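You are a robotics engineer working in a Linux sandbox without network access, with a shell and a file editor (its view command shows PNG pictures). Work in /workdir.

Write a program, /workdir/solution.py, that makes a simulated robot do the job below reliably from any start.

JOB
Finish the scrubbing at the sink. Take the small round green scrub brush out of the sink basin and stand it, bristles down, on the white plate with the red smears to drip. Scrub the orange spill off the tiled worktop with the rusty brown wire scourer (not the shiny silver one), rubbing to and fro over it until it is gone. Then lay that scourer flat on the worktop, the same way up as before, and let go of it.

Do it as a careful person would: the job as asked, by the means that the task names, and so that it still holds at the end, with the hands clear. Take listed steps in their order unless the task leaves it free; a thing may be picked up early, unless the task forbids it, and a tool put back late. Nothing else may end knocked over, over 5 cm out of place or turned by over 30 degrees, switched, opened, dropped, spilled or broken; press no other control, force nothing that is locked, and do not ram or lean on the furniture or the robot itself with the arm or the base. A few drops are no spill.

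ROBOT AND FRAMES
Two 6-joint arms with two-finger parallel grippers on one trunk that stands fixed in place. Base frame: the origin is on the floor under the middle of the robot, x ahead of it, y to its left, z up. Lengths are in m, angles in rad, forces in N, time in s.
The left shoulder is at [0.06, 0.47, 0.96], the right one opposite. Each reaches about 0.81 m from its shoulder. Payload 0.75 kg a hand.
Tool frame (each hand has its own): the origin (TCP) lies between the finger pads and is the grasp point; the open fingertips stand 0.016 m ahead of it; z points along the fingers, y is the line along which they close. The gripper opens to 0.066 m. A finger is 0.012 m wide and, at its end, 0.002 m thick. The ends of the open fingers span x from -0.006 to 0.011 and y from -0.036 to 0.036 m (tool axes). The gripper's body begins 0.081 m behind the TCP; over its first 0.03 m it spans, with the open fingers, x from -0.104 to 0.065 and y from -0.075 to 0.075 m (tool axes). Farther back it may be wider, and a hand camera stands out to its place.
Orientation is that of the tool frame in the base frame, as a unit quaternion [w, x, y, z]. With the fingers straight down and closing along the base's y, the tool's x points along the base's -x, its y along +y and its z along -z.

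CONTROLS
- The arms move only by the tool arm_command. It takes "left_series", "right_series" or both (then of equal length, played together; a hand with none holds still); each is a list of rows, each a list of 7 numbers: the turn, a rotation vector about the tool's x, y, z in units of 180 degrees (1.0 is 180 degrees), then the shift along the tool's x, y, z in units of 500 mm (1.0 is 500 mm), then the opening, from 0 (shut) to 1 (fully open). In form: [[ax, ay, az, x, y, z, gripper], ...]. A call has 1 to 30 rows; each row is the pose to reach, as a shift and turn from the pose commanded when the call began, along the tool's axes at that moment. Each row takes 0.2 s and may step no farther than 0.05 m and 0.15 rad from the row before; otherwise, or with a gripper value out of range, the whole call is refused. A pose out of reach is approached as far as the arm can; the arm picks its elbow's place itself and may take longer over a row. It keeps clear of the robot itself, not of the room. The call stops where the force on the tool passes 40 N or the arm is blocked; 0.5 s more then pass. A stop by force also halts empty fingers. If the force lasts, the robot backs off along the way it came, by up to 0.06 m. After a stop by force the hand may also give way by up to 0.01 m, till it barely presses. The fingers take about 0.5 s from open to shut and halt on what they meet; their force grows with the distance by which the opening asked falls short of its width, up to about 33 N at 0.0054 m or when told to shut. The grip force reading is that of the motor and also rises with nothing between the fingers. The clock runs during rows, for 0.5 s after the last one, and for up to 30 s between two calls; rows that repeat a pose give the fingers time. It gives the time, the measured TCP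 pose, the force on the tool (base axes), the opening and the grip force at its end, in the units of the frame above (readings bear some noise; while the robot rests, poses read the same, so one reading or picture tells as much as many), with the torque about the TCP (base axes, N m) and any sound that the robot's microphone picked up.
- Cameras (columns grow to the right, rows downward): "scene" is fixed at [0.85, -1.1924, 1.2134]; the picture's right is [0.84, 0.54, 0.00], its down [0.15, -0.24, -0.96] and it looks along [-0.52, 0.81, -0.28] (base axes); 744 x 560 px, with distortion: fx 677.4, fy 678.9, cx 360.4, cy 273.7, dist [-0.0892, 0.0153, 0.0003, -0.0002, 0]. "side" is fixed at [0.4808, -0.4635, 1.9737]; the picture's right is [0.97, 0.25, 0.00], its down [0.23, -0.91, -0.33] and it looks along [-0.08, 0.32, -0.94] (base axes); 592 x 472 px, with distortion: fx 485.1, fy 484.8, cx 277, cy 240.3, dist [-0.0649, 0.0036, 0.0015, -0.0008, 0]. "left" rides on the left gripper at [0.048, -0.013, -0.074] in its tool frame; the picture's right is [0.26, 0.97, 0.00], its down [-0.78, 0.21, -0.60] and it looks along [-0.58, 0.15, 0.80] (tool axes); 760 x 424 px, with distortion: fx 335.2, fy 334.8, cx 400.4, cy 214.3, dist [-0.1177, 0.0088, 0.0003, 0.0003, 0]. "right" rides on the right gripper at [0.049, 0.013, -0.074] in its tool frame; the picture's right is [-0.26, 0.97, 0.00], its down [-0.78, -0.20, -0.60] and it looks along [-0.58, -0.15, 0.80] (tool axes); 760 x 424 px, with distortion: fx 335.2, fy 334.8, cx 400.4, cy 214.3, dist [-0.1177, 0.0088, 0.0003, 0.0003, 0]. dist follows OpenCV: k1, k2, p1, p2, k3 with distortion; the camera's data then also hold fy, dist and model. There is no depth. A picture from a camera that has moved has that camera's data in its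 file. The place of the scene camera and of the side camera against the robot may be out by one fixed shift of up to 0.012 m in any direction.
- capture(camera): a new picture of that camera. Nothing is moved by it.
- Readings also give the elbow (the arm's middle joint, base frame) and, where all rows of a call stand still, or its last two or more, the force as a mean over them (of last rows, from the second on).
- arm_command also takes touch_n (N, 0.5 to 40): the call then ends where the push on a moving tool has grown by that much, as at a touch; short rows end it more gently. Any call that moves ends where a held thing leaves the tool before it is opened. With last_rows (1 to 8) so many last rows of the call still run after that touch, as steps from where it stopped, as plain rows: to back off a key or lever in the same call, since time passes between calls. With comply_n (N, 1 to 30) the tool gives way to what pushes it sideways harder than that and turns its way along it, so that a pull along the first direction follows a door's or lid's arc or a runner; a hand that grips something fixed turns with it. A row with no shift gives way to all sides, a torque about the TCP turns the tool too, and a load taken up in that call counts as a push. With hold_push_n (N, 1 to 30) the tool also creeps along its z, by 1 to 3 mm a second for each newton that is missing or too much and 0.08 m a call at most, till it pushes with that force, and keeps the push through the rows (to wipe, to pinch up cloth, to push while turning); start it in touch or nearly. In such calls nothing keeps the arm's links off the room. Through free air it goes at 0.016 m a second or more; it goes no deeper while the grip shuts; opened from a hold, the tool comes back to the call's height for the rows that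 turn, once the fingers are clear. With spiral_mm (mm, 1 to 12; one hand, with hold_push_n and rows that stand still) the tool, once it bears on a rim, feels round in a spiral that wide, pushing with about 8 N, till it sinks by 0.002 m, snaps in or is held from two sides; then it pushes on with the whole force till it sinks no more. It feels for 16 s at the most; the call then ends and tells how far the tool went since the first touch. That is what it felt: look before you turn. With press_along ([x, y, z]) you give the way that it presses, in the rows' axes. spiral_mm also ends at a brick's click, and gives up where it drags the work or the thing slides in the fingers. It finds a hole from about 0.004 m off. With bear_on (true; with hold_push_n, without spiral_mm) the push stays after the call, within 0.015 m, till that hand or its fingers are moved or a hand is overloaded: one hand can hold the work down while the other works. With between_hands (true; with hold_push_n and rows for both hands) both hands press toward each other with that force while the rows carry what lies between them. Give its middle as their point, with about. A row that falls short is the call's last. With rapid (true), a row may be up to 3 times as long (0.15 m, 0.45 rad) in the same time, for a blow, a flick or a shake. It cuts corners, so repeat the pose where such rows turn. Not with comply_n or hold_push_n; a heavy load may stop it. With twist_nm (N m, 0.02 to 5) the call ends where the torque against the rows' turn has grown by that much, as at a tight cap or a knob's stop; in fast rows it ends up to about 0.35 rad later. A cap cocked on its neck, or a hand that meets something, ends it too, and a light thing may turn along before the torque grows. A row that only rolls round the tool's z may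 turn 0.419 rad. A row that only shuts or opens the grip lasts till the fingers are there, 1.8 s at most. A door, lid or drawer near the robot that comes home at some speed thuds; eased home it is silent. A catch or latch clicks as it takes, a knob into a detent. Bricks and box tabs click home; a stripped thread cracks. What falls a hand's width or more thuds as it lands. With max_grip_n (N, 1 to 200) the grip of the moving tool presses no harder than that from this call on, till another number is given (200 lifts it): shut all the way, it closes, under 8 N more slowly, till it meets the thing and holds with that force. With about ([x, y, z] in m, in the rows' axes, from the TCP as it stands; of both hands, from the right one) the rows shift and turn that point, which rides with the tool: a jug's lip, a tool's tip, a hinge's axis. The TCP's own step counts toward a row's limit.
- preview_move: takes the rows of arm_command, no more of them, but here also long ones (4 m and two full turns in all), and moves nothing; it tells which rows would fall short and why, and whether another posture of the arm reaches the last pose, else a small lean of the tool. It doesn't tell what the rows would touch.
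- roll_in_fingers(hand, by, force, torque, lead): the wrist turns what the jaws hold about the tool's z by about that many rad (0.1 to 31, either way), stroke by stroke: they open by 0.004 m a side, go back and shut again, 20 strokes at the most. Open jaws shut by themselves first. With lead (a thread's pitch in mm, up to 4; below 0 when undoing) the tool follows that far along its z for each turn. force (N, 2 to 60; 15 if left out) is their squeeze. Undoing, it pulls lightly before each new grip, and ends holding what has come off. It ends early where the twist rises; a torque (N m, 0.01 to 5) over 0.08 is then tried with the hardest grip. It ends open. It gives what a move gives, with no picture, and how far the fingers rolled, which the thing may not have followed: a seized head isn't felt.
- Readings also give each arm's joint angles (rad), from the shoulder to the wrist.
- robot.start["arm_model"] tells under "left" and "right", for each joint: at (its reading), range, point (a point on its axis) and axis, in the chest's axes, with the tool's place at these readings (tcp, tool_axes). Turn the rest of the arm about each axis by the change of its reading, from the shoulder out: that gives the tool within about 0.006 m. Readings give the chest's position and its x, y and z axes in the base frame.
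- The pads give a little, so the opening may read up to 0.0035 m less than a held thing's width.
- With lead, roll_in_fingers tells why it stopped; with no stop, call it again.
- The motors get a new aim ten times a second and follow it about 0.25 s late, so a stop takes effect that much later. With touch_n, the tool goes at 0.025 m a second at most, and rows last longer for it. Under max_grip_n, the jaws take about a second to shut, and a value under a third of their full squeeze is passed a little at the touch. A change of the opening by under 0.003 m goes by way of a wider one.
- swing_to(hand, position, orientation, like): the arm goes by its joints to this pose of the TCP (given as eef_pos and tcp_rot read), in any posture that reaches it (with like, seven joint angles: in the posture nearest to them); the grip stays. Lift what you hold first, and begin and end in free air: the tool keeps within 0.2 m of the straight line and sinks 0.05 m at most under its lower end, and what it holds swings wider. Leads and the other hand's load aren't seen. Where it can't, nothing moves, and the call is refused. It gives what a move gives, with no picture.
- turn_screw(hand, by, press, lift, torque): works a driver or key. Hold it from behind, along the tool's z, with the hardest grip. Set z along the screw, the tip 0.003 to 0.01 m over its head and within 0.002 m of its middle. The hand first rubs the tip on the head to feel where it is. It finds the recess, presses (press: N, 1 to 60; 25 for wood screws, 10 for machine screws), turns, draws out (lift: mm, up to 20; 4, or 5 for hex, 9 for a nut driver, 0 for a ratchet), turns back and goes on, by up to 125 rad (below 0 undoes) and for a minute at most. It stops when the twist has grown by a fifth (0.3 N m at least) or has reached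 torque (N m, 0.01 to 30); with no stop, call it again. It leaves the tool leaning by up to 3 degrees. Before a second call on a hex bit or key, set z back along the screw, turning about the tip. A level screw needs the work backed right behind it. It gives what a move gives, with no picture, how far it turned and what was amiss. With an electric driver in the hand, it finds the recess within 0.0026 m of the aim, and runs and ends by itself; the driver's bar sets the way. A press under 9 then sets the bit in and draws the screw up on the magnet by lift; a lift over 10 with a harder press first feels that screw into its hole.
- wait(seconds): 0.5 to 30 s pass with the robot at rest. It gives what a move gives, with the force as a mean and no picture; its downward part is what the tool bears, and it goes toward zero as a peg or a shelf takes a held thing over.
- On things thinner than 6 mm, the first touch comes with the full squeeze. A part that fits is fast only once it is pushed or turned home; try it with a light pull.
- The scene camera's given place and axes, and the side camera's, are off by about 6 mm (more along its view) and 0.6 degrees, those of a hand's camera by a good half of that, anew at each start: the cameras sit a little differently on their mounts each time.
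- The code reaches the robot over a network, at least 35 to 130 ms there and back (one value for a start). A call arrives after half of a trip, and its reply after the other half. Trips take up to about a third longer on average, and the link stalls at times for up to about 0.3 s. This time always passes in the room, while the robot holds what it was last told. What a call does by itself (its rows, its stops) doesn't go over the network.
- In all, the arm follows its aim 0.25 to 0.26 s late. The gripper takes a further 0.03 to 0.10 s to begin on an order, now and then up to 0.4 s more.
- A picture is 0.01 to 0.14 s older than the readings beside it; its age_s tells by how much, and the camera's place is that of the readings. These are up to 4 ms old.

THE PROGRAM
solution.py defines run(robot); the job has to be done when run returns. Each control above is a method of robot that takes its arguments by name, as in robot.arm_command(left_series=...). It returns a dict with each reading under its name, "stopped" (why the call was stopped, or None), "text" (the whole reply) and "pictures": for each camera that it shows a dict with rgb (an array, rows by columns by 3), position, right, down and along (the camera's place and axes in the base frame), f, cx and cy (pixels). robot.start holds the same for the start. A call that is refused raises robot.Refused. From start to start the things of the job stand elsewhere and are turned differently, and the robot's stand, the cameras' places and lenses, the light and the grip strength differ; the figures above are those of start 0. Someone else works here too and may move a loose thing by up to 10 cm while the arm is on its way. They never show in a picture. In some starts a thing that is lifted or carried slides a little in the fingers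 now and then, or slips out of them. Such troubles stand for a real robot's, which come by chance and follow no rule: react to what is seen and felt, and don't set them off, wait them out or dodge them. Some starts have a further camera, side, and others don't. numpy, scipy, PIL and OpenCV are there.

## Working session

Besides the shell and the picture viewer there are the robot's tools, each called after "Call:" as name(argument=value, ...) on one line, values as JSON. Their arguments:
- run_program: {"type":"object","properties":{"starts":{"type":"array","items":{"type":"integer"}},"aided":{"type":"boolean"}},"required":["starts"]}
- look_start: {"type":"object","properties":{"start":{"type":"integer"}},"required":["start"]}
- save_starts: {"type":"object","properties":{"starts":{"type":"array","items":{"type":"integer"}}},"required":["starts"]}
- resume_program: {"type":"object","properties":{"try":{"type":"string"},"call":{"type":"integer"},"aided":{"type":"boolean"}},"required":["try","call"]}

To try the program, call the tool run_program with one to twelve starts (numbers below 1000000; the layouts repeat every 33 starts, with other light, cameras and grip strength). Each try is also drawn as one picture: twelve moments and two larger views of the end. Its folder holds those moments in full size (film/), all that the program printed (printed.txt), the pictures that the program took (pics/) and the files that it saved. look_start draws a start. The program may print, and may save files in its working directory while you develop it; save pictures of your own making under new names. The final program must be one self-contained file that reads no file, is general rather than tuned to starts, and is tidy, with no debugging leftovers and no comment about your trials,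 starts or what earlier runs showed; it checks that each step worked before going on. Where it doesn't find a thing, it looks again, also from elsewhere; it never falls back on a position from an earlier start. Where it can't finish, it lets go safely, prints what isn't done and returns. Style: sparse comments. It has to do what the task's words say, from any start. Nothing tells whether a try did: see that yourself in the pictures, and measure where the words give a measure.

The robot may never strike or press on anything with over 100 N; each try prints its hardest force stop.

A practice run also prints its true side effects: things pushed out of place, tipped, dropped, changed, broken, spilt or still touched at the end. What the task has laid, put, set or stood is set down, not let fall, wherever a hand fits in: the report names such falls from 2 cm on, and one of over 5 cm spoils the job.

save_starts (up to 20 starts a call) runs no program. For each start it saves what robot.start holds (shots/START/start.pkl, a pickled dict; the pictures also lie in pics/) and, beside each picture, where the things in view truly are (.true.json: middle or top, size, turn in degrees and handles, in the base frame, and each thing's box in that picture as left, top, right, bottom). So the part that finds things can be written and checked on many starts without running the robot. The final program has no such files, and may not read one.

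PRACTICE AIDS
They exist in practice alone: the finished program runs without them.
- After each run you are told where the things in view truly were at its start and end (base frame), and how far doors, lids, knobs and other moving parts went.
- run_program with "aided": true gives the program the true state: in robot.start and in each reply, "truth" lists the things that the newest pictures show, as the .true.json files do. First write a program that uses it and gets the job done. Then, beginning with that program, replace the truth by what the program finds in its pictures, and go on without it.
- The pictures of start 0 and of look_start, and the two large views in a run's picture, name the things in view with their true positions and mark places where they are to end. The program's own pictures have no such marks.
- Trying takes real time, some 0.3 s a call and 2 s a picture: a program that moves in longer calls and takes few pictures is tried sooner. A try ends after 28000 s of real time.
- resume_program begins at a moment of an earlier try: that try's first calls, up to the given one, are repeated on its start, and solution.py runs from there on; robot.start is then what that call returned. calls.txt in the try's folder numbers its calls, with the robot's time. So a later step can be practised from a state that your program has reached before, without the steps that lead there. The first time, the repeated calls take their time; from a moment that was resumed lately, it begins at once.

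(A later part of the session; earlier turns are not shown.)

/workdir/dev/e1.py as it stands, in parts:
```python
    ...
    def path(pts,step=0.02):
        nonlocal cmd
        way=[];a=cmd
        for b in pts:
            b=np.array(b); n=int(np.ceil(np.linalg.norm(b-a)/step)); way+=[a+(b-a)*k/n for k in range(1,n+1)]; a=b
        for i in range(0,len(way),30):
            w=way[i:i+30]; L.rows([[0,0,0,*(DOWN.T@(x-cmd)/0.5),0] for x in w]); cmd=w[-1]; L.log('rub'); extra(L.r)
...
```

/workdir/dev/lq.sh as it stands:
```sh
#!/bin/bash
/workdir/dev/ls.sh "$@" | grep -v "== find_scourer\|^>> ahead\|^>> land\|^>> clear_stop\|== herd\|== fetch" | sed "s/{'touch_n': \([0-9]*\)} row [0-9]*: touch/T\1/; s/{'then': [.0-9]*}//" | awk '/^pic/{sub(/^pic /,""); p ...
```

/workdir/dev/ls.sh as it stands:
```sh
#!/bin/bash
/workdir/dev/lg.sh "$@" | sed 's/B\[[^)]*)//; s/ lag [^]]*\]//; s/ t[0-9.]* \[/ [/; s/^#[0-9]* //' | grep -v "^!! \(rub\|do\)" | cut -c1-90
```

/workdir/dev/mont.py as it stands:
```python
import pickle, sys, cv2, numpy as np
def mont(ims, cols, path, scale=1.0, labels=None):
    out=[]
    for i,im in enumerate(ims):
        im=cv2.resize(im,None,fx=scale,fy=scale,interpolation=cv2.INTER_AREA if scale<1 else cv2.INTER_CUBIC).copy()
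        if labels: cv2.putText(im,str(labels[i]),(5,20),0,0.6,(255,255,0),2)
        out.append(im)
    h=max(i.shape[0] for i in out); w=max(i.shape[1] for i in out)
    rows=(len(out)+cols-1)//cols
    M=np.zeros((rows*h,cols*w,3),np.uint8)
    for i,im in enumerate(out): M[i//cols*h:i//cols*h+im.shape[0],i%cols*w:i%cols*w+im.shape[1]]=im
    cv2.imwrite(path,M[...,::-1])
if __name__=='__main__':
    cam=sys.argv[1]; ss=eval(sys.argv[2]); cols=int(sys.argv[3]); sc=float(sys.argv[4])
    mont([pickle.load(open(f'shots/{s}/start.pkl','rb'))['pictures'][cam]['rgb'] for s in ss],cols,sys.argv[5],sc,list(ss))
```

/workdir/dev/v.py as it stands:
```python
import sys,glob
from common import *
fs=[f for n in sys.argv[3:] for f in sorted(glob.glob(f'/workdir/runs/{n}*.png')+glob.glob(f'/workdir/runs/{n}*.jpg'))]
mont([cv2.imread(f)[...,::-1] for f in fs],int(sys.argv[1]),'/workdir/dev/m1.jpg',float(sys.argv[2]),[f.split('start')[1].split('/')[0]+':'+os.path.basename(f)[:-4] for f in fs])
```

View /workdir/runs/032_start110/film.png

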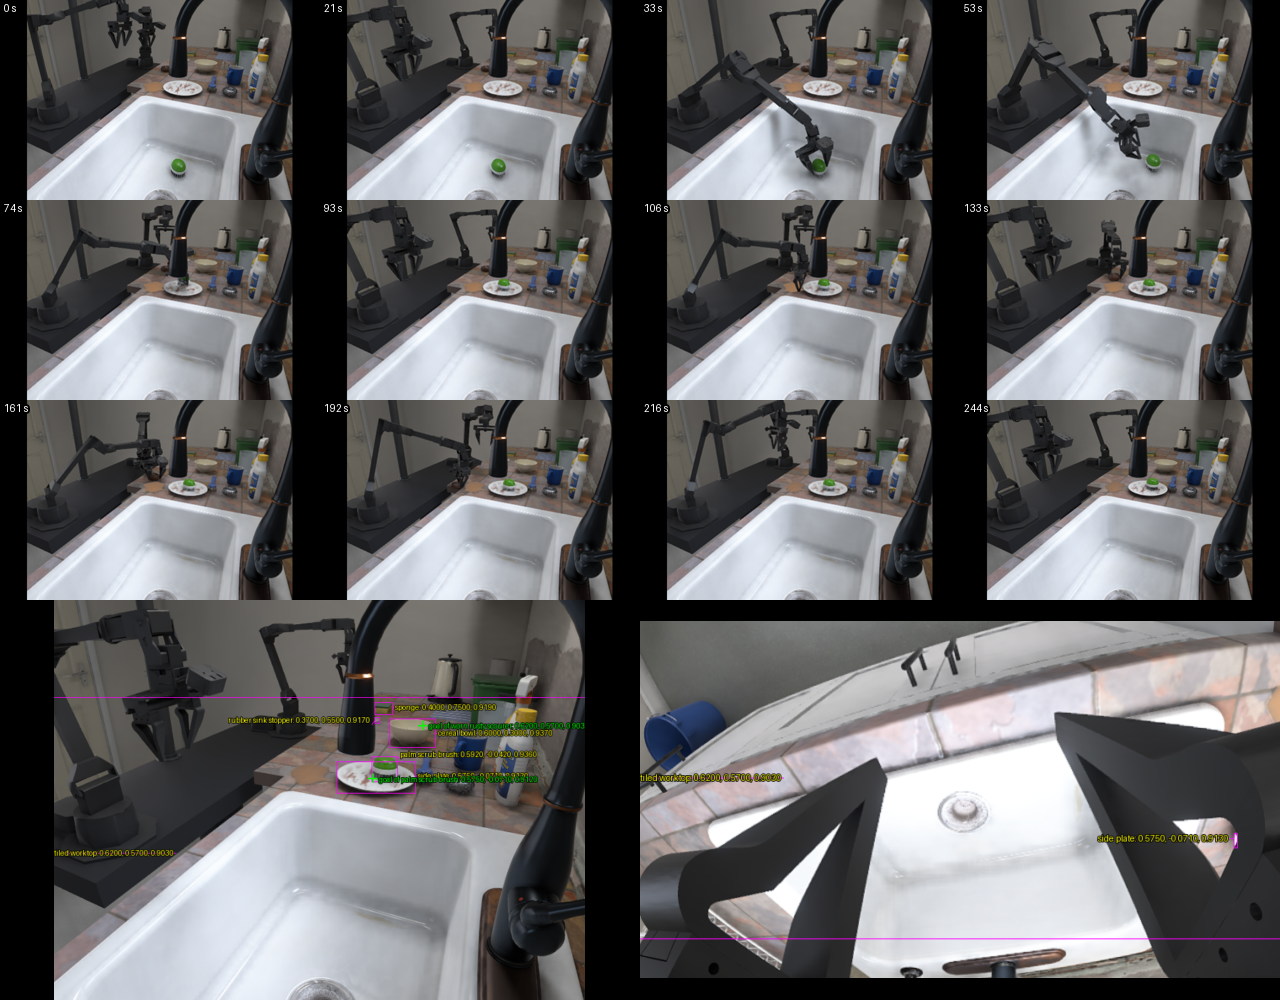

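```bash
cd /workdir; cat runs/032_start110/printed.txt | head -30; grep -n -A12 ">> rub" runs/032_start110/log.txt | cut -c1-260; ls runs/032_start110/pics | grep png | tr '\n' ' '
```

```text
Trying again: the right hand lost what it held.
Trying again: the scourer is not in the fingers.
Trying again: the scourer is no longer where it was.
Trying again: the scourer is no longer where it was.
Trying again: the scourer is no longer where it was.
Trying again: neither hand can get behind the thing.
Not done: scrubbing the spill away and laying the scourer flat (some of the spill is left).
real 515 s; failures: ['neither hand can get behind the thing', 'some of the spill is left', 'the right hand lost what it held', 'the scourer is no longer where it was', 'the scourer is not in the fingers']
336:>> rub 0.025
337-#147 r n18 t192.1 [0.3367, -0.1213, 0.9216] <y51 t1 l-0> lag [-2.7, 6.1, 2.5] F [10.8, 16.8, 5.1] w 0.0168 26.8  
338-#148 r n1 t192.9 [0.3401, -0.1186, 0.9212] <y51 t0 l-0> lag [-6.8, -0.5, 2.1] F [-14.3, -15.3, 7.3] w 0.0165 26.3  
339-#149 r n12 t196.4 [0.3604, -0.1308, 0.9206] <y50 t1 l-2> lag [13.5, -12.7, 4.5] F [5.4, -7.5, 9.6] w 0.0098 27.4  
340-!! rub the scourer is not in the fingers
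341-!! scrub the scourer is not in the fingers
342->> let_go
343-#150 r n4 t198.3 [0.3454, -0.1199, 0.966] <y51 t-1 l-0> lag [-1.5, -1.8, -10.1] F [8.6, 9.0, -2.3] w 0.0658 0.0 {'then': 1.0} 
344-   == let_go [0.3454, -0.1199, 0.966]
345->> seek ([0.3454, -0.1199, 0.966])
346->> look_at right [0.3454, -0.1199, 0.9205] 0.3
347->> park left
348-#151 l n13 t201.7 [0.313, 0.4699, 1.0808] <y-1 t1 l-1> lag [2.8, -0.1, 0.8] F [10.6, -0.7, 5.1] w 0.0661 0.2  
000_left.png 000_right.png 000_scene.png 000_side.png 002_side.png 005_right.png 007_right.png 011_left.png 013_left.png 014_side.png 018_right.png 021_right.png 023_right.png 025_right.png 036_right.png 039_right.png 042_right.png 045_right.png 047_right.png 060_left.png 073_right.png 075_right.png 079_left.png 094_left.png 096_left.png 099_left.png 109_left.png 113_right.png 123_right.png 125_left.png 131_right.png 133_right.png 135_right.png 137_right.png 139_right.png 141_right.png 143_right.png 144_right.png 147_right.png 149_right.png 151_right.png 153_right.png 155_right.png 157_right.png 159_right.png 161_right.png 179_right.png 182_left.png 186_right.png 188_right.png 190_right.png 193_right.png 195_right.png 197_right.png 199_right.png 202_right.png 
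```

```bash
cd /workdir; sed -n 160,180p runs/032_start110/calls.txt | cut -c1-200; python3 -c "
import cv2
im=cv2.imread('runs/032_start110/film/09_192s.png'); print(im.shape)
a=cv2.resize(im[120:340,200:500],None,fx=3,fy=3,interpolation=cv2.INTER_CUBIC)
a=(255*(a/255)**0.6).astype('uint8')
b=cv2.imread('runs/032_start110/pics/161_right.png'); c=cv2.imread('runs/032_start110/pics/179_right.png')
import numpy as np
r=np.vstack([b,c]); r=cv2.resize(r,(int(760*660/848),660))
cv2.imwrite('dev/m1.jpg',np.hstack([a,r]))"
```

```text
160 220.4 s arm_command
161 220.5 s capture
162 223.9 s arm_command
163 224.0 s capture
164 227.5 s arm_command
165 227.6 s capture
166 231.0 s arm_command
167 231.1 s capture
168 235.0 s arm_command
169 235.1 s capture
170 238.9 s arm_command
171 239.0 s capture
172 240.1 s arm_command
173 240.2 s capture
174 243.8 s arm_command
(400, 640, 3)
```

View /workdir/dev/m1.jpg

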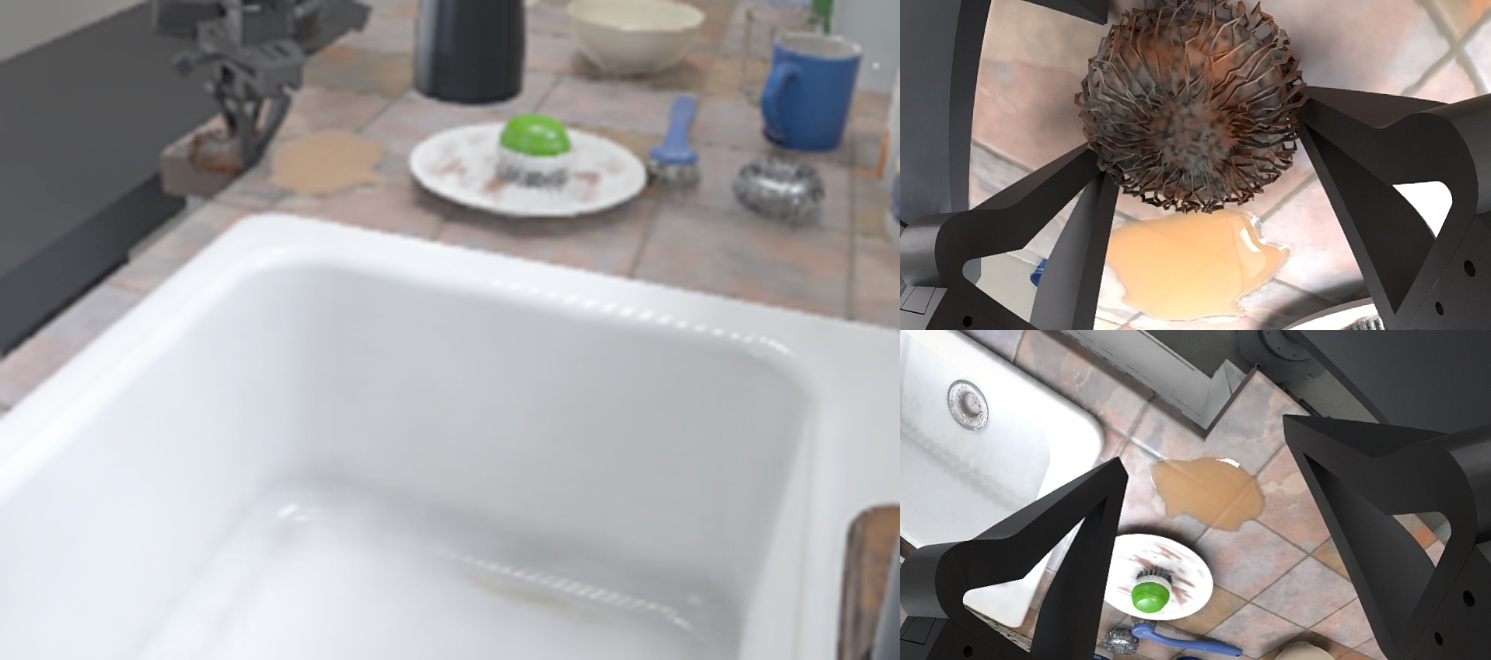

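```bash
cd /workdir; for s in 101 102 105 109; do echo "=== $s"; sed -n '/>> scrub/,/>> let_go/p' runs/032_start$s/log.txt | grep -v "^>> \|== overlook" | sed 's/^#[0-9]* //; s/, / /g; s/\b0\././g; s/ t[0-9.]* \[/ [/' | cut -c1-130 | head -34; done
```

```text
=== 101
l n12 [.3605 .1502 1.1058] <y-80 t12 l0> lag [-1.7 2.7 4.0] F [-10.7 10.4 -9.6] w .066 .0  
r n15 [.3399 -.1176 .9187] <y51 t1 l-0> lag [1.8 3.0 3.9] F [9.2 15.8 .8] w .0258 18.7  
r n1 [.3445 -.1126 .9189] <y52 t0 l-0> lag [-1.1 -1.4 4.1] F [-12.9 -15.2 1.5] w .0258 18.7  
r n12 [.3495 -.1116 .9177] <y51 t1 l-0> lag [3.9 -.4 5.9] F [-5.0 -7.2 1.2] w .0239 20.2  
r n2 [.3265 -.0768 .9183] <y56 t-0 l-0> lag [.4 -2.3 2.5] F [-10.5 -16.1 -3.0] w .0238 21.0  
r n20 [.3296 -.0763 .9172] <y56 t0 l-1> lag [3.5 -1.8 4.4] F [-6.5 -12.5 2.3] w .0238 20.5  
r n1 [.3334 -.0599 .9175] <y56 t0 l-0> lag [.4 -2.5 .7] F [-11.1 -18.2 -2.7] w .0238 20.1  
r n20 [.3347 -.0584 .917] <y56 t1 l-0> lag [1.7 -1.0 3.2] F [-1.9 -7.2 2.9] w .0235 21.0  
r n1 [.3416 -.045 .9177] <y56 t0 l-0> lag [-.9 -3.0 -.1] F [-12.4 -19.1 -3.1] w .0235 21.1  
r n20 [.3472 -.0452 .9182] <y56 t0 l-1> lag [4.7 -3.2 3.4] F [2.7 2.1 5.5] w .0236 21.0  
r n1 [.3537 -.033 .9217] <y56 t-0 l-0> lag [.3 -5.5 2.9] F [-12.5 -20.6 -2.8] w .0235 20.7  
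r n20 [.3663 -.0337 .9188] <y55 t0 l-1> lag [12.9 -6.2 3.0] F [1.5 -5.1 2.3] w .023 19.8  
r n1 [.3664 -.014 .9221] <y56 t-0 l-0> lag [2.9 -1.5 2.3] F [-14.7 -24.6 -4.5] w .0235 20.5  
r n20 [.3799 -.0222 .9173] <y55 t0 l-1> lag [16.4 -9.7 .5] F [18.3 13.3 9.7] w .0226 19.6  
r n1 [.3768 -.0009 .9227] <y56 t0 l-1> lag [2.3 -2.9 1.9] F [-16.5 -26.5 -4.9] w .0233 21.6  
r n16 [.3811 -.0012 .9177] <y56 t-0 l-0> lag [6.6 -3.2 -.1] F [10.3 14.4 8.0] w .0234 21.0  
r n1 [.3989 .0052 .9209] <y55 t4 l-0> lag [-.4 -1.7 -.9] F [-16.1 -23.1 -2.8] w .0234 20.6  
r n12 [.4028 .0045 .9191] <y54 t5 l-1> lag [3.5 -2.4 .3] F [-8.0 -13.5 -.9] w .0233 21.2  
r n6 [.3849 -.1413 .9261] <y45 t0 l-0> lag [-.7 2.9 3.6] F [12.8 14.9 1.5] w .0232 20.4  
l n1 [.3628 .1501 1.1046] <y-80 t12 l-0> lag [.6 2.6 2.8] F [-1.3 1.4 -1.0] w .066 .1  
pic left ('palm scrub' [.58 -.059 .936] -132.0 0) ('worn rusty' [.377 -.151 .923] None None)
   == locate ([.5785 -.0572] .4167)
   == residue arr(184 2)
r n2 [.4092 -.1141 .925] <y45 t-0 l-0> lag [-1.6 -3.0 2.5] F [-13.9 -16.4 -2.9] w .0232 20.4  
r n12 [.414 -.1138 .9198] <y45 t-0 l-0> lag [3.2 -2.7 .3] F [5.7 4.5 4.5] w .0233 20.7  
r n1 [.4219 -.0982 .9232] <y46 t-0 l-0> lag [-.2 -2.6 .7] F [-4.8 -6.7 .6] w .0232 20.8  
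r n12 [.4245 -.0965 .9237] <y46 t0 l-0> lag [2.4 -.9 4.2] F [3.8 4.6 5.5] w .0232 20.1  
r n1 [.4343 -.0812 .9219] <y46 t-0 l-0> lag [1.9 -2.1 3.3] F [-17.4 -21.0 -3.3] w .0232 21.0  
r n12 [.4362 -.0814 .9184] <y46 t0 l-0> lag [3.8 -2.3 2.8] F [10.9 9.2 6.1] w .0233 21.3  
r n3 [.3867 -.1412 .9241] <y45 t-0 l0> lag [1.1 3.0 4.5] F [13.3 13.8 .7] w .0232 21.2  
l n1 [.3629 .15 1.1041] <y-80 t12 l-0> lag [.7 2.5 2.3] F [-1.0 1.8 -1.5] w .066 .1  
pic left ('palm scrub' [.581 -.059 .936] -130.0 0) ('worn rusty' [.377 -.152 .922] None None)
   == locate ([.5793 -.0567] .4167)
   == residue []
=== 102
l n11 [.3255 .1306 1.105] <y-72 t12 l-0> lag [-2.8 2.7 3.2] F [-11.3 11.8 -10.5] w .0658 .0  
r n18 [.3396 -.1218 .9206] <y51 t0 l0> lag [-.1 3.2 3.3] F [12.1 15.8 .0] w .0262 18.4  
r n1 [.3451 -.1161 .921] <y51 t0 l0> lag [-2.1 -.4 3.7] F [-11.9 -13.3 .0] w .0262 19.1  
r n12 [.3506 -.118 .9191] <y50 t0 l-0> lag [3.4 -2.3 4.8] F [-.7 -4.4 2.8] w .026 19.0  
r n2 [.3264 -.0785 .9222] <y56 t0 l-0> lag [.9 -1.9 3.9] F [-10.4 -15.3 .0] w .0262 19.4  
r n20 [.3286 -.0769 .9193] <y56 t1 l0> lag [3.1 -.3 4.0] F [-2.6 -6.1 1.2] w .0262 19.1  
r n1 [.3319 -.0607 .922] <y56 t0 l0> lag [.2 -2.3 2.7] F [-10.2 -14.4 -.1] w .0262 19.7  
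r n20 [.3337 -.0585 .9195] <y56 t0 l-0> lag [2.0 -.1 3.2] F [.7 -.9 2.7] w .0262 19.2  
r n1 [.3401 -.0447 .923] <y56 t0 l0> lag [-.9 -2.3 2.7] F [-10.7 -17.3 -.1] w .0262 19.5  
r n20 [.3438 -.0428 .9205] <y56 t0 l0> lag [2.8 -.4 3.2] F [-3.7 -6.0 -.1] w .0262 19.4  
r n1 [.3517 -.0295 .9243] <y56 t0 l0> lag [.0 -2.3 3.0] F [-11.3 -18.8 .1] w .0262 18.9  
r n20 [.3535 -.0273 .9216] <y56 t0 l-0> lag [1.8 -.1 3.3] F [-8.2 -13.0 -.7] w .0262 18.6  
r n1 [.3627 -.013 .9243] <y56 t-0 l-0> lag [-.2 -.5 2.3] F [-14.1 -20.7 .6] w .0262 19.0  
r n20 [.3657 -.0129 .9194] <y56 t0 l-0> lag [2.8 -.4 .4] F [-2.2 -5.0 .8] w .0262 18.8  
r n1 [.3751 .0016 .9255] <y56 t-0 l-0> lag [-.9 .5 2.5] F [-16.0 -23.5 -.5] w .0262 18.9  
r n16 [.3791 .0006 .9193] <y56 t-0 l-0> lag [3.1 -.5 -.7] F [12.9 16.1 8.4] w .026 18.9  
r n1 [.3953 .0074 .9245] <y55 t4 l-0> lag [-2.7 -1.0 .5] F [-16.5 -22.6 .4] w .0262 19.3  
r n12 [.4002 .0081 .9207] <y54 t4 l-0> lag [2.2 -.3 -.3] F [8.7 12.1 5.4] w .0262 18.8  
r n6 [.3855 -.1431 .9269] <y45 t-0 l0> lag [.3 2.5 1.9] F [14.4 14.3 .0] w .0262 18.7  
l n1 [.3277 .1297 1.1045] <y-72 t12 l-0> lag [-.6 1.8 2.7] F [-.5 1.8 .1] w .0658 .1  
pic left ('palm scrub' [.578 -.061 .936] -150.0 0) ('worn rusty' [.384 -.147 .925] None None)
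   == locate ([.5793 -.0615] .3667)
   == residue arr(121 2)
r n2 [.4137 -.1138 .9278] <y45 t0 l0> lag [-.8 -3.2 2.8] F [-13.1 -12.7 -2.8] w .0262 18.5  
r n12 [.4152 -.1115 .925] <y45 t0 l0> lag [.7 -.9 3.0] F [-10.4 -9.7 -2.0] w .0262 18.5  
r n1 [.4233 -.0976 .9252] <y46 t0 l0> lag [-1.2 -1.2 2.9] F [-15.2 -14.9 -3.4] w .0262 18.7  
r n12 [.4254 -.0961 .922] <y46 t0 l0> lag [.9 .3 2.7] F [4.7 4.4 3.7] w .0262 19.1  
r n1 [.4334 -.0834 .925] <y46 t0 l0> lag [-.6 -1.5 2.4] F [-16.4 -17.0 -4.0] w .0262 19.2  
r n12 [.4359 -.0818 .9223] <y46 t0 l0> lag [1.9 .1 2.7] F [6.1 5.3 4.6] w .0262 18.5  
r n3 [.3861 -.1429 .9246] <y45 t0 l0> lag [.9 2.7 2.0] F [12.9 13.2 .6] w .0262 19.0  
l n1 [.3276 .1294 1.104] <y-72 t12 l-0> lag [-.7 1.5 2.2] F [-1.4 .7 1.3] w .0658 .0  
pic left ('palm scrub' [.588 -.064 .936] -139.0 0) ('worn rusty' [.384 -.147 .922] None None)
   == locate ([.596 -.0832] .2167)
l n2 [.3237 .1377 1.1409] <y-72 t12 l-0> lag [-2.1 2.2 -.1] F [-9.0 9.3 -10.8] w .0658 .1  
=== 105
l n11 [.3247 .1214 1.1097] <y-73 t13 l0> lag [-5.6 2.0 7.9] F [-11.2 11.9 -10.9] w .066 .0  
r n18 [.3332 -.1274 .9241] <y51 t1 l1> lag [-3.2 6.4 5.1] F [11.8 16.9 4.8] w .018 28.9  
r n1 [.3375 -.1235 .9225] <y51 t1 l1> lag [-6.5 1.0 3.5] F [-14.0 -14.5 2.5] w .018 28.6  
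r n12 [.3458 -.1251 .9209] <y51 t1 l0> lag [1.8 -.6 4.9] F [-3.7 -6.8 4.9] w .018 28.8  
r n2 [.3218 -.0883 .9208] <y55 t1 l-0> lag [-1.8 -1.9 .8] F [-11.2 -17.9 .0] w .0179 27.7  
r n20 [.3238 -.0853 .9209] <y56 t1 l0> lag [.2 1.1 3.9] F [-.6 -2.9 4.8] w .018 28.8  
r n1 [.3266 -.0689 .9219] <y56 t0 l0> lag [-3.1 -.4 .9] F [-11.3 -17.9 -.9] w .018 28.2  
r n20 [.3358 -.0704 .9221] <y56 t1 l-0> lag [6.1 -1.9 4.1] F [1.5 -5.4 7.7] w .0176 26.8  
r n1 [.3372 -.0532 .9223] <y57 t1 l-0> lag [-2.2 -.2 .3] F [-12.8 -19.1 .1] w .018 28.5  
r n20 [.3459 -.0571 .9223] <y56 t1 l-0> lag [6.5 -4.1 3.3] F [-3.5 -10.4 2.9] w .0176 27.2  
r n1 [.3466 -.0388 .9241] <y56 t1 l0> lag [-3.4 -.6 1.1] F [-13.4 -20.3 .8] w .0179 27.9  
r n20 [.3582 -.0424 .9222] <y56 t1 l-0> lag [8.2 -4.2 2.2] F [12.0 8.3 9.5] w .0175 26.7  
r n1 [.3555 -.0249 .9247] <y56 t0 l-0> lag [-5.1 -1.6 .7] F [-15.2 -22.7 .2] w .0178 27.0  
r n20 [.3601 -.0224 .9229] <y56 t1 l0> lag [-.5 .9 1.9] F [-2.9 -6.7 2.4] w .0178 27.4  
r n1 [.368 -.0088 .9244] <y56 t0 l0> lag [-3.7 .0 -.6] F [-17.9 -25.8 .2] w .0178 28.1  
r n16 [.3716 -.0091 .9229] <y56 t0 l0> lag [-.1 -.3 .9] F [5.8 6.7 5.7] w .0177 27.1  
r n1 [.3889 -.0008 .9263] <y55 t3 l0> lag [-6.9 2.6 .3] F [-21.2 -28.2 -.2] w .0177 27.6  
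r n12 [.4005 -.006 .9227] <y54 t3 l-0> lag [4.7 -2.6 -.3] F [.6 -5.0 2.9] w .0176 27.8  
r n6 [.3802 -.1517 .926] <y45 t0 l1> lag [-2.5 4.1 -1.0] F [15.4 15.8 1.8] w .0177 27.3  
l n1 [.3272 .1209 1.1095] <y-73 t13 l0> lag [-3.1 1.5 7.7] F [-2.1 2.0 -.4] w .066 .0  
pic left ('palm scrub' [.585 -.069 .936] -136.0 0) ('worn rusty' [.37 -.164 .922] None None)
   == locate ([.5792 -.0743] .3)
   == residue arr(162 2)
r n2 [.4071 -.119 .9253] <y45 t0 l1> lag [-4.5 .9 -1.7] F [-14.8 -15.9 -3.4] w .0177 27.2  
r n12 [.4094 -.1185 .9247] <y45 t0 l1> lag [-2.2 1.4 .7] F [1.5 .5 3.6] w .0177 26.8  
r n1 [.4163 -.104 .9264] <y46 t0 l1> lag [-4.7 -.1 .1] F [-16.8 -18.0 -4.1] w .0177 27.4  
r n12 [.4185 -.1033 .924] <y46 t0 l0> lag [-2.5 .6 .7] F [-11.4 -12.6 -1.4] w .0178 27.8  
r n1 [.4265 -.0896 .9267] <y46 t0 l0> lag [-5.5 -.1 .4] F [-17.9 -19.2 -4.3] w .0178 27.4  
r n12 [.431 -.0884 .9249] <y46 t1 l1> lag [-1.0 1.1 1.6] F [5.8 5.9 7.6] w .0178 27.9  
r n4 [.3812 -.1494 .9243] <y45 t0 l1> lag [-1.5 6.4 -1.1] F [14.4 15.0 .6] w .0178 28.1  
l n1 [.3272 .1208 1.1086] <y-73 t13 l0> lag [-3.1 1.4 6.8] F [-5.0 5.6 -4.4] w .066 .1  
pic left ('palm scrub' [.585 -.069 .936] -136.0 0) ('worn rusty' [.371 -.161 .922] None None)
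   == locate ([.5779 -.0745] .3)
   == residue []
=== 109
r n11 [.2832 -.0723 1.124] <y66 t11 l-1> lag [-1.4 2.0 -1.6] F [-8.3 -14.3 -10.8] w .0656 .1  
l n18 [.3185 .184 .9193] <y-48 t0 l0> lag [-.4 2.9 1.9] F [-8.3 11.5 .5] w .0146 29.4  
l n12 [.3324 .1908 .9196] <y-47 t0 l2> lag [13.5 9.7 5.2] F [-1.4 15.8 6.4] w .0136 27.3  
l n1 [.3229 .1612 .9195] <y-50 t-0 l0> lag [.2 2.0 1.1] F [-8.4 11.7 .0] w .0143 28.4  
l n16 [.3353 .1684 .9195] <y-49 t1 l2> lag [12.6 9.2 4.1] F [11.2 3.8 12.4] w .0133 26.0  
l n1 [.3351 .1484 .9195] <y-50 t0 l0> lag [.1 3.7 .1] F [-10.0 11.5 .2] w .0139 28.9  
l n20 [.3466 .1535 .9195] <y-49 t0 l1> lag [11.6 8.8 3.1] F [12.1 -.1 7.3] w .0136 26.4  
l n1 [.3476 .136 .9214] <y-49 t0 l0> lag [-1.9 4.1 1.0] F [-10.3 11.3 -3.0] w .0139 28.5  
l n20 [.3531 .1332 .9194] <y-49 t0 l0> lag [3.6 1.3 2.0] F [-4.0 4.4 .2] w .0139 28.2  
l n1 [.3595 .1177 .923] <y-50 t0 l0> lag [1.5 3.5 1.6] F [-11.4 12.6 -3.5] w .0139 28.5  
l n20 [.3616 .117 .9194] <y-50 t-0 l0> lag [3.6 2.8 1.0] F [-7.6 9.7 .0] w .0139 28.1  
l n1 [.3701 .1018 .9238] <y-50 t-0 l0> lag [1.7 3.7 1.4] F [-11.9 14.5 -1.2] w .0139 29.1  
l n16 [.3711 .1001 .9194] <y-50 t-0 l0> lag [2.7 2.0 .0] F [3.1 -4.1 4.0] w .0139 29.2  
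l n1 [.3812 .0873 .9248] <y-50 t-0 l0> lag [-.0 3.4 1.4] F [-12.0 15.5 -3.4] w .0139 27.8  
l n12 [.3863 .0868 .9205] <y-50 t-0 l0> lag [5.1 2.9 .1] F [-8.1 8.9 -1.4] w .0139 28.8  
l n1 [.4003 .0771 .924] <y-49 t-0 l0> lag [-2.1 .1 -.4] F [-15.8 17.0 -4.9] w .0139 28.8  
l n12 [.4047 .0795 .92] <y-49 t-1 l0> lag [2.3 2.5 -1.4] F [4.4 -4.6 2.5] w .0139 28.0  
l n6 [.3796 .2286 .9294] <y-37 t-0 l0> lag [-.0 -1.2 4.0] F [12.6 -11.4 -.6] w .0139 28.6  
r n1 [.2845 -.0722 1.1233] <y66 t11 l-1> lag [-.1 2.1 -2.3] F [-1.8 -2.7 -.8] w .0656 .0  
pic right ('palm scrub' [.573 .166 .936] 152.0 0) ('worn rusty' [.371 .236 .94] None None)
   == locate ([.5686 .1654] .55)
   == residue arr(1269 2)
l n5 [.2989 .1447 .9263] <y-54 t-0 l0> lag [2.2 4.2 .9] F [-8.2 11.2 -2.0] w .0139 28.6  
l n12 [.3 .1435 .9248] <y-54 t0 l0> lag [3.3 3.0 2.4] F [-.2 .8 3.2] w .0139 28.2  
l n1 [.3224 .1421 .9232] <y-52 t-0 l0> lag [-.8 3.5 .2] F [-10.2 11.7 -2.8] w .0139 28.7  
l n12 [.3245 .1407 .9212] <y-51 t-0 l0> lag [1.3 2.1 1.2] F [-10.3 12.3 -2.4] w .0139 28.4  
l n1 [.3378 .1293 .9256] <y-51 t0 l0> lag [-1.8 -.0 1.6] F [-11.4 12.5 -2.7] w .0139 28.3  
l n20 [.3419 .1303 .9204] <y-50 t-0 l0> lag [2.3 1.0 -.6] F [-3.6 4.3 .4] w .0139 28.7  
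l n1 [.3476 .1152 .925] <y-51 t-0 l0> lag [-.1 1.8 .0] F [-10.7 13.5 -2.5] w .0139 29.0  
l n20 [.348 .1153 .9195] <y-51 t-0 l0> lag [.3 1.9 -2.5] F [-5.6 7.0 -3.4] w .0139 28.4  
l n1 [.3552 .1 .9266] <y-51 t-0 l0> lag [-.8 2.4 .6] F [-11.0 14.2 -2.7] w .0139 28.3  
l n20 [.3581 .0983 .9235] <y-51 t0 l0> lag [2.1 .7 .5] F [-1.7 2.0 .8] w .0139 28.5  
l n1 [.3673 .0865 .925] <y-51 t0 l0> lag [.4 2.6 .1] F [-12.5 14.5 -3.0] w .0139 28.7  
l n16 [.369 .0879 .9196] <y-51 t-0 l0> lag [2.1 4.0 -2.3] F [-.6 2.2 2.4] w .0139 28.8  
```

```bash
cd /workdir; sed -n '/>> scrub/,$p' runs/032_start109/log.txt | grep "residue\|^>> [lgsr][aercu]\|pic\|!!" | sed "s/('palm scrub[^)]*)//" | cut -c1-110 | awk '!/look_at/' | head -70; ls runs/032_start109/pics | grep png | tr '\n' ' '
```

```text
>> scrub
>> rub 0.025
#138 pic right  ('worn rusty', [0.371, 0.236, 0.94], None, None)
   == residue arr(1269, 2)
>> rub 0.02
#157 pic right  ('worn rusty', [0.373, 0.237, 0.937], None, None)
   == residue arr(904, 2)
>> rub 0.015
#176 pic right  ('worn rusty', [0.374, 0.235, 0.937], None, None)
   == residue arr(739, 2)
>> rub 0.015
#195 pic right  ('worn rusty', [0.372, 0.237, 0.938], None, None)
   == residue arr(774, 2)
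>> let_go
>> lay
#205 pic left  ('worn rusty', [0.335, 0.204, 0.922], None, None)
#210 pic left  ('worn rusty', [0.335, 0.198, 0.921], None, None)
>> seek ([0.3404, 0.2117, 0.9247])
#213 pic left  ('worn rusty', [0.335, 0.198, 0.921], None, None)
>> grip [0.3306, 0.1967, 0.9205]
#215 pic left  ('worn rusty', [0.335, 0.198, 0.921], None, None)
>> land left [0.3207, 0.1533, 0.9205] <y-106 t-0 l0>
#225 pic left  ('worn rusty', [0.34, 0.221, 0.921], None, None)
#227 pic left  ('worn rusty', [0.34, 0.221, 0.921], None, None)
>> land left [0.353, 0.2611, 0.9205] <y68 t-0 l0>
>> set_stop 1.19
#237 pic left  ('worn rusty', [0.338, 0.216, 0.921], None, None)
#239 pic right  ('worn rusty', [0.338, 0.216, 0.921], None, None)
#243 pic left  ('worn rusty', [0.338, 0.216, 0.921], None, None)
#245 pic left  ('worn rusty', [0.332, 0.205, 0.92], None, None)
#247 pic left  ('worn rusty', [0.33, 0.199, 0.92], None, None)
#249 pic left  ('worn rusty', [0.328, 0.195, 0.92], None, None)
#251 pic left  ('worn rusty', [0.327, 0.195, 0.92], None, None)
#253 pic left  ('worn rusty', [0.326, 0.195, 0.92], None, None)
#255 pic left  ('worn rusty', [0.336, 0.214, 0.921], None, None)
>> scrub
>> rub 0.025
#278 pic right  ('worn rusty', [0.38, 0.229, 0.926], None, None)
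   == residue []
>> let_go
>> lay
#289 pic left  ('worn rusty', [0.327, 0.194, 0.92], None, None)
#294 pic left  ('worn rusty', [0.326, 0.192, 0.921], None, None)
>> seek ([0.3261, 0.1936, 0.9226])
#297 pic left  ('worn rusty', [0.326, 0.192, 0.921], None, None)
000_left.png 000_right.png 000_scene.png 000_side.png 002_side.png 005_right.png 009_left.png 013_right.png 015_right.png 016_side.png 018_right.png 021_right.png 023_right.png 027_right.png 047_left.png 050_left.png 053_left.png 055_left.png 065_right.png 078_left.png 080_left.png 084_right.png 100_right.png 104_left.png 106_left.png 117_left.png 119_right.png 125_left.png 127_left.png 129_left.png 131_left.png 133_left.png 136_left.png 138_left.png 166_right.png 187_right.png 209_right.png 230_right.png 241_left.png 246_left.png 250_left.png 252_left.png 262_left.png 265_left.png 275_left.png 277_right.png 281_left.png 284_left.png 286_left.png 288_left.png 290_left.png 292_left.png 294_left.png 319_right.png 331_left.png 336_left.png 339_left.png 
```

```bash
cd /workdir/dev; python3 v.py 2 0.9 032_start109/pics/138 032_start109/pics/166 032_start109/pics/230 032_start109/pics/241 032_start109/pics/319 032_start109/pics/339; cd ..; dev/lq.sh 032_start109 '>> slide' '>> scrub' | cut -c1-150
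```

```text
>> slide 1.076 | left S[.351 .226 .922] A .01646
l n4 [.3547 .235 .9241] <y62 t0 l-0> Fz -2.8 w .066 .1 | left S[.345 .217 .922] A .01565
l n3 [.3487 .2245 .9245] <y62 t0 l-0> Fz -3.0 w .066 .1 | left S[.342 .212 .921] A .007824
l n2 [.3442 .2184 .9247] <y62 t0 l-0> Fz -2.3 w .066 .0 | left S[.34 .211 .921] A .0007224
l n1 [.3427 .2153 .9246] <y62 t0 l-0> Fz -4.0 w .066 .1 | left S[.34 .21 .921] A -.0009947
l n1 [.3404 .2117 .9247] <y62 t0 l-0> Fz -3.0 w .066 .1 | left S[.339 .21 .921] A -.005043
l n3 [.3545 .2312 .9273] <y62 t-0 l-0> Fz -.4 w .066 .0 | left S[.352 .226 .924] A -.001464
r n5 [.3156 .1226 .9629] <y62 t54 l-0> Fz -2.6 w .0656 .0 
l n1 [.3544 .2313 .9259] <y62 t-0 l-0> Fz .0 w .066 .0 
l n1 [.3542 .2313 .926] <y62 t-0 l-0> Fz .2 w .0197 28.9 
>> scrub
>> slide 1.19 | left S[.338 .216 .921] A .01898
l n4 [.3388 .2249 .9226] <y69 t-0 l-0> Fz -1.8 w .066 .1 | left S[.332 .205 .92] A .01699
l n4 [.3346 .2125 .923] <y68 t-0 l-0> Fz -2.9 w .066 .3 | left S[.33 .199 .92] A .01066
l n3 [.331 .2037 .9229] <y68 t0 l-0> Fz -3.0 w .066 .4 | left S[.328 .195 .92] A .004246
l n2 [.3288 .198 .9227] <y68 t0 l-0> Fz -2.1 w .066 .3 | left S[.327 .195 .92] A -.002422
l n1 [.3261 .1936 .9226] <y68 t0 l-0> Fz -2.6 w .066 .2 | left S[.326 .195 .92] A -.007751
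l n3 [.3366 .2156 .9228] <y68 t0 l0> Fz -.6 w .066 .8 | left S[.336 .214 .921] A -.004368
r n5 [.3077 .104 .9623] <y68 t53 l-1> Fz -2.2 w .066 .1 
l n1 [.3366 .2167 .9236] <y68 t0 l0> Fz -4.8 w .066 .4 
l n1 [.3362 .2168 .9244] <y68 t0 l-0> Fz -.9 w .0194 29.5 
>> scrub
```

View /workdir/dev/m1.jpg

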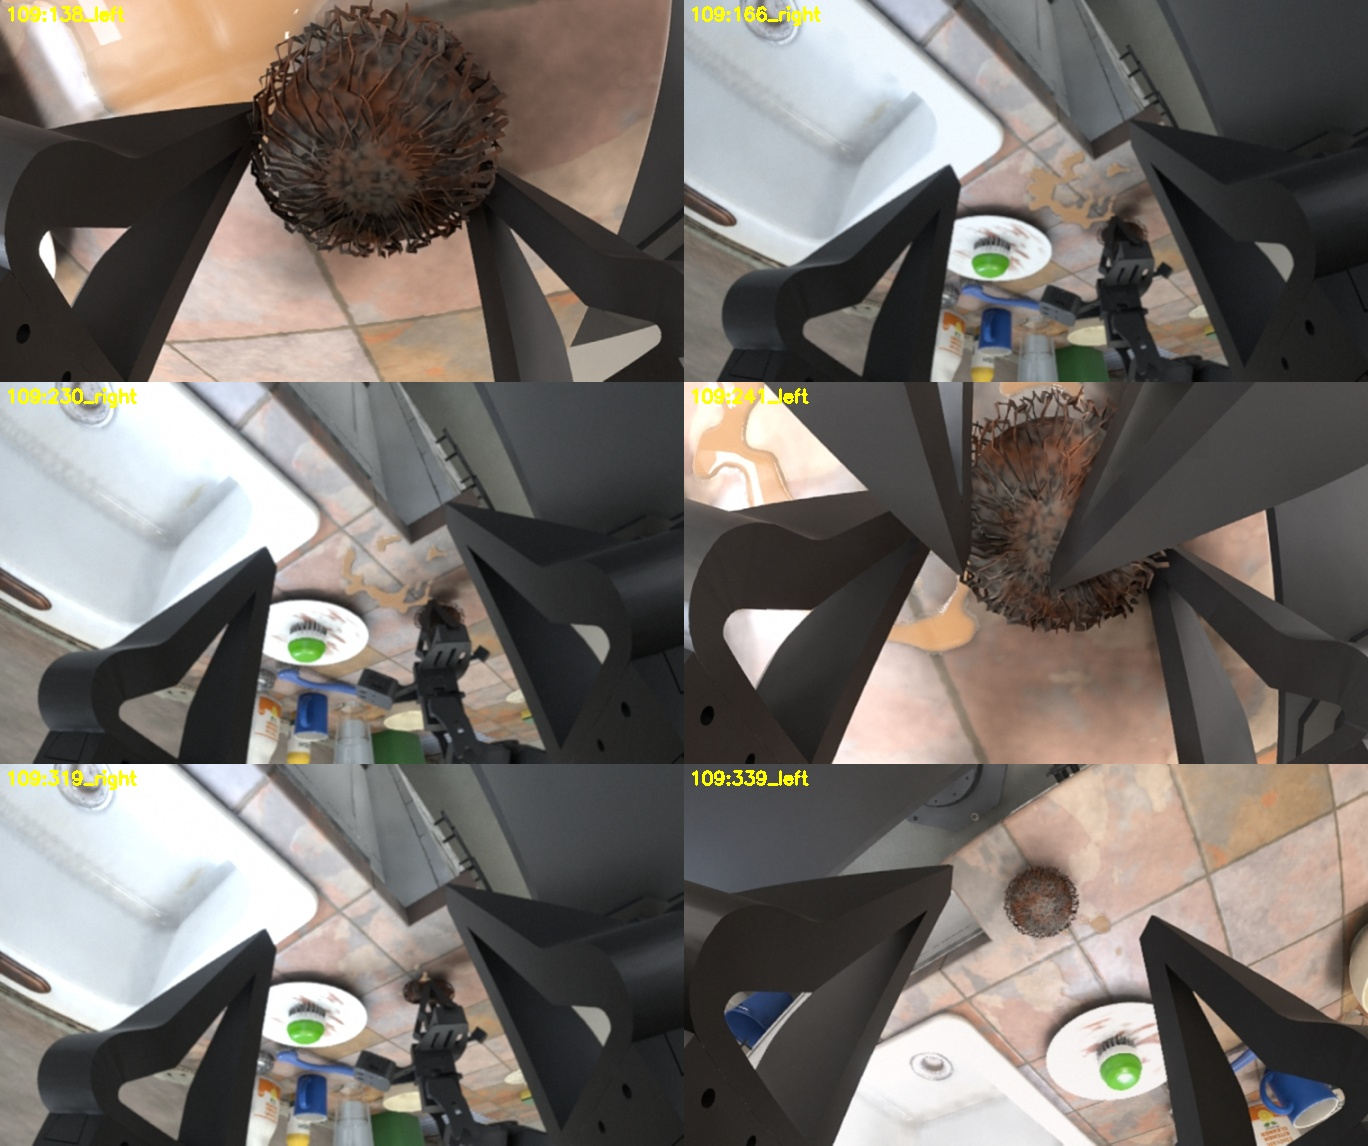

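```bash
cd /workdir/dev; python3 - <<'P'
import glob
from common import *
fs=[sorted(glob.glob(f'/workdir/runs/032_start{s}/pics/*.png'))[-1] for s in (101,102,104,105,106,107)]
mont([cv2.imread(f)[...,::-1] for f in fs],2,'/workdir/dev/m1.jpg',0.9,[f.split('start')[1][:3]+':'+os.path.basename(f)[:-4] for f in fs])
P
cd ..; grep -h "force on\|blocked" runs/032_start*/log.txt | cut -c1-220; grep -B6 "force on" runs/032_start105/log.txt | cut -c1-170; sed -n '/\[0.596, -0.0832\]/,$p' runs/032_start102/log.txt | cut -c1-150 | head -20
```

```text
#102 r n3 t137.7 [0.3424, 0.0273, 0.9288] <y-42 t1 l1> lag [1.2, 10.0, -2.7] F [-16.7, -33.3, -8.2] w 0.066 0.0  stopped in row 3 (right hand): the force on the tool passed its limit 
   == ahead -0.002614
#100 r n1 t136.4 [0.3319, 0.0356, 0.9269] <y-42 t1 l1> lag [13.4, -1.4, -4.6] F [-14.3, -32.7, -6.2] w 0.066 0.0  
>> ahead -0.7138
#101 pic right ('palm scrub', [0.585, -0.069, 0.936], -136.0, 0) ('worn rusty', [0.337, 0.037, 0.92], None, None)
   == find_scourer [0.335, 0.0349, 0.9205]
   == ahead -0.00577
#102 r n3 t137.7 [0.3424, 0.0273, 0.9288] <y-42 t1 l1> lag [1.2, 10.0, -2.7] F [-16.7, -33.3, -8.2] w 0.066 0.0  stopped in row 3 (right hand): the force on the tool pass
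   == locate ([0.596, -0.0832], 0.2167)
#148 l n2 t208.9 [0.3237, 0.1377, 1.1409] <y-72 t12 l-0> lag [-2.1, 2.2, -0.1] F [-9.0, 9.3, -10.8] w 0.0658 0.1  
#149 pic left ('palm scrub', [0.588, -0.064, 0.936], -139.0, 0) ('worn rusty', [0.384, -0.147, 0.922], None, None)
   == locate ([0.5928, -0.0645], 0.4333)
   == overlook View
   == residue []
>> let_go
>> lay
#150 r n14 t212.6 [0.3465, 0.0242, 0.9255] <y-40 t-0 l1> lag [1.9, -1.3, 2.9] F [-15.8, -28.2, -4.9] w 0.0262 19.2  
#151 r n1 t213.6 [0.3458, 0.0253, 0.9251] <y-40 t0 l1> lag [1.2, -0.2, 2.5] F [-4.9, -9.7, 0.7] w 0.066 0.0 {'then': 1.0} 
#152 r n5 t215.1 [0.3457, 0.0267, 0.924] <y-41 t-25 l0> lag [1.1, 1.2, 1.4] F [12.0, 14.2, 2.1] w 0.066 0.0  
#153 l n11 t218.0 [0.3098, 0.0642, 0.9948] <y-40 t55 l-1> lag [2.0, 1.0, 9.2] F [0.2, -0.7, 5.4] w 0.0658 0.0  
#154 l n1 t218.9 [0.3093, 0.0639, 0.9942] <y-40 t55 l-1> lag [1.5, 0.7, 8.6] F [0.7, -1.9, 5.2] w 0.0215 0.1 {'then': 0.33} 
>> lower_tips [0.354, 0.0239, 0.973] 0.026
#155 l n2 t219.9 [0.3432, 0.0344, 0.9703] <y-40 t54 l-0> lag [-2.7, 3.6, 3.7] F [-7.5, 11.1, 1.9] w 0.0215 0.0 {'then': 0.33} 
#156 l n1 t220.6 [0.347, 0.0306, 0.9618] <y-40 t55 l0> lag [-1.5, 3.4, 4.0] F [-6.2, 9.6, 2.4] w 0.0215 0.0  
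#157 l n3 t221.8 [0.3497, 0.0257, 0.9498] <y-40 t56 l-0> lag [1.2, -1.5, 12.2] F [-1.3, -1.8, 5.4] w 0.0215 0.1  
#158 l n1 t222.5 [0.3506, 0.0242, 0.9463] <y-41 t56 l-0> lag [2.1, -3.0, 17.0] F [-1.1, -1.0, 8.5] w 0.0215 0.1  
#159 l n1 t223.5 [0.3503, 0.0242, 0.9439] <y-41 t57 l-0> lag [1.8, -3.0, 19.3] F [-1.0, -0.4, 10.0] w 0.0215 0.1  
#160 pic right ('palm scrub', [0.588, -0.064, 0.936], -139.0, 0) ('worn rusty', [0.344, 0.026, 0.921], None, None)
```

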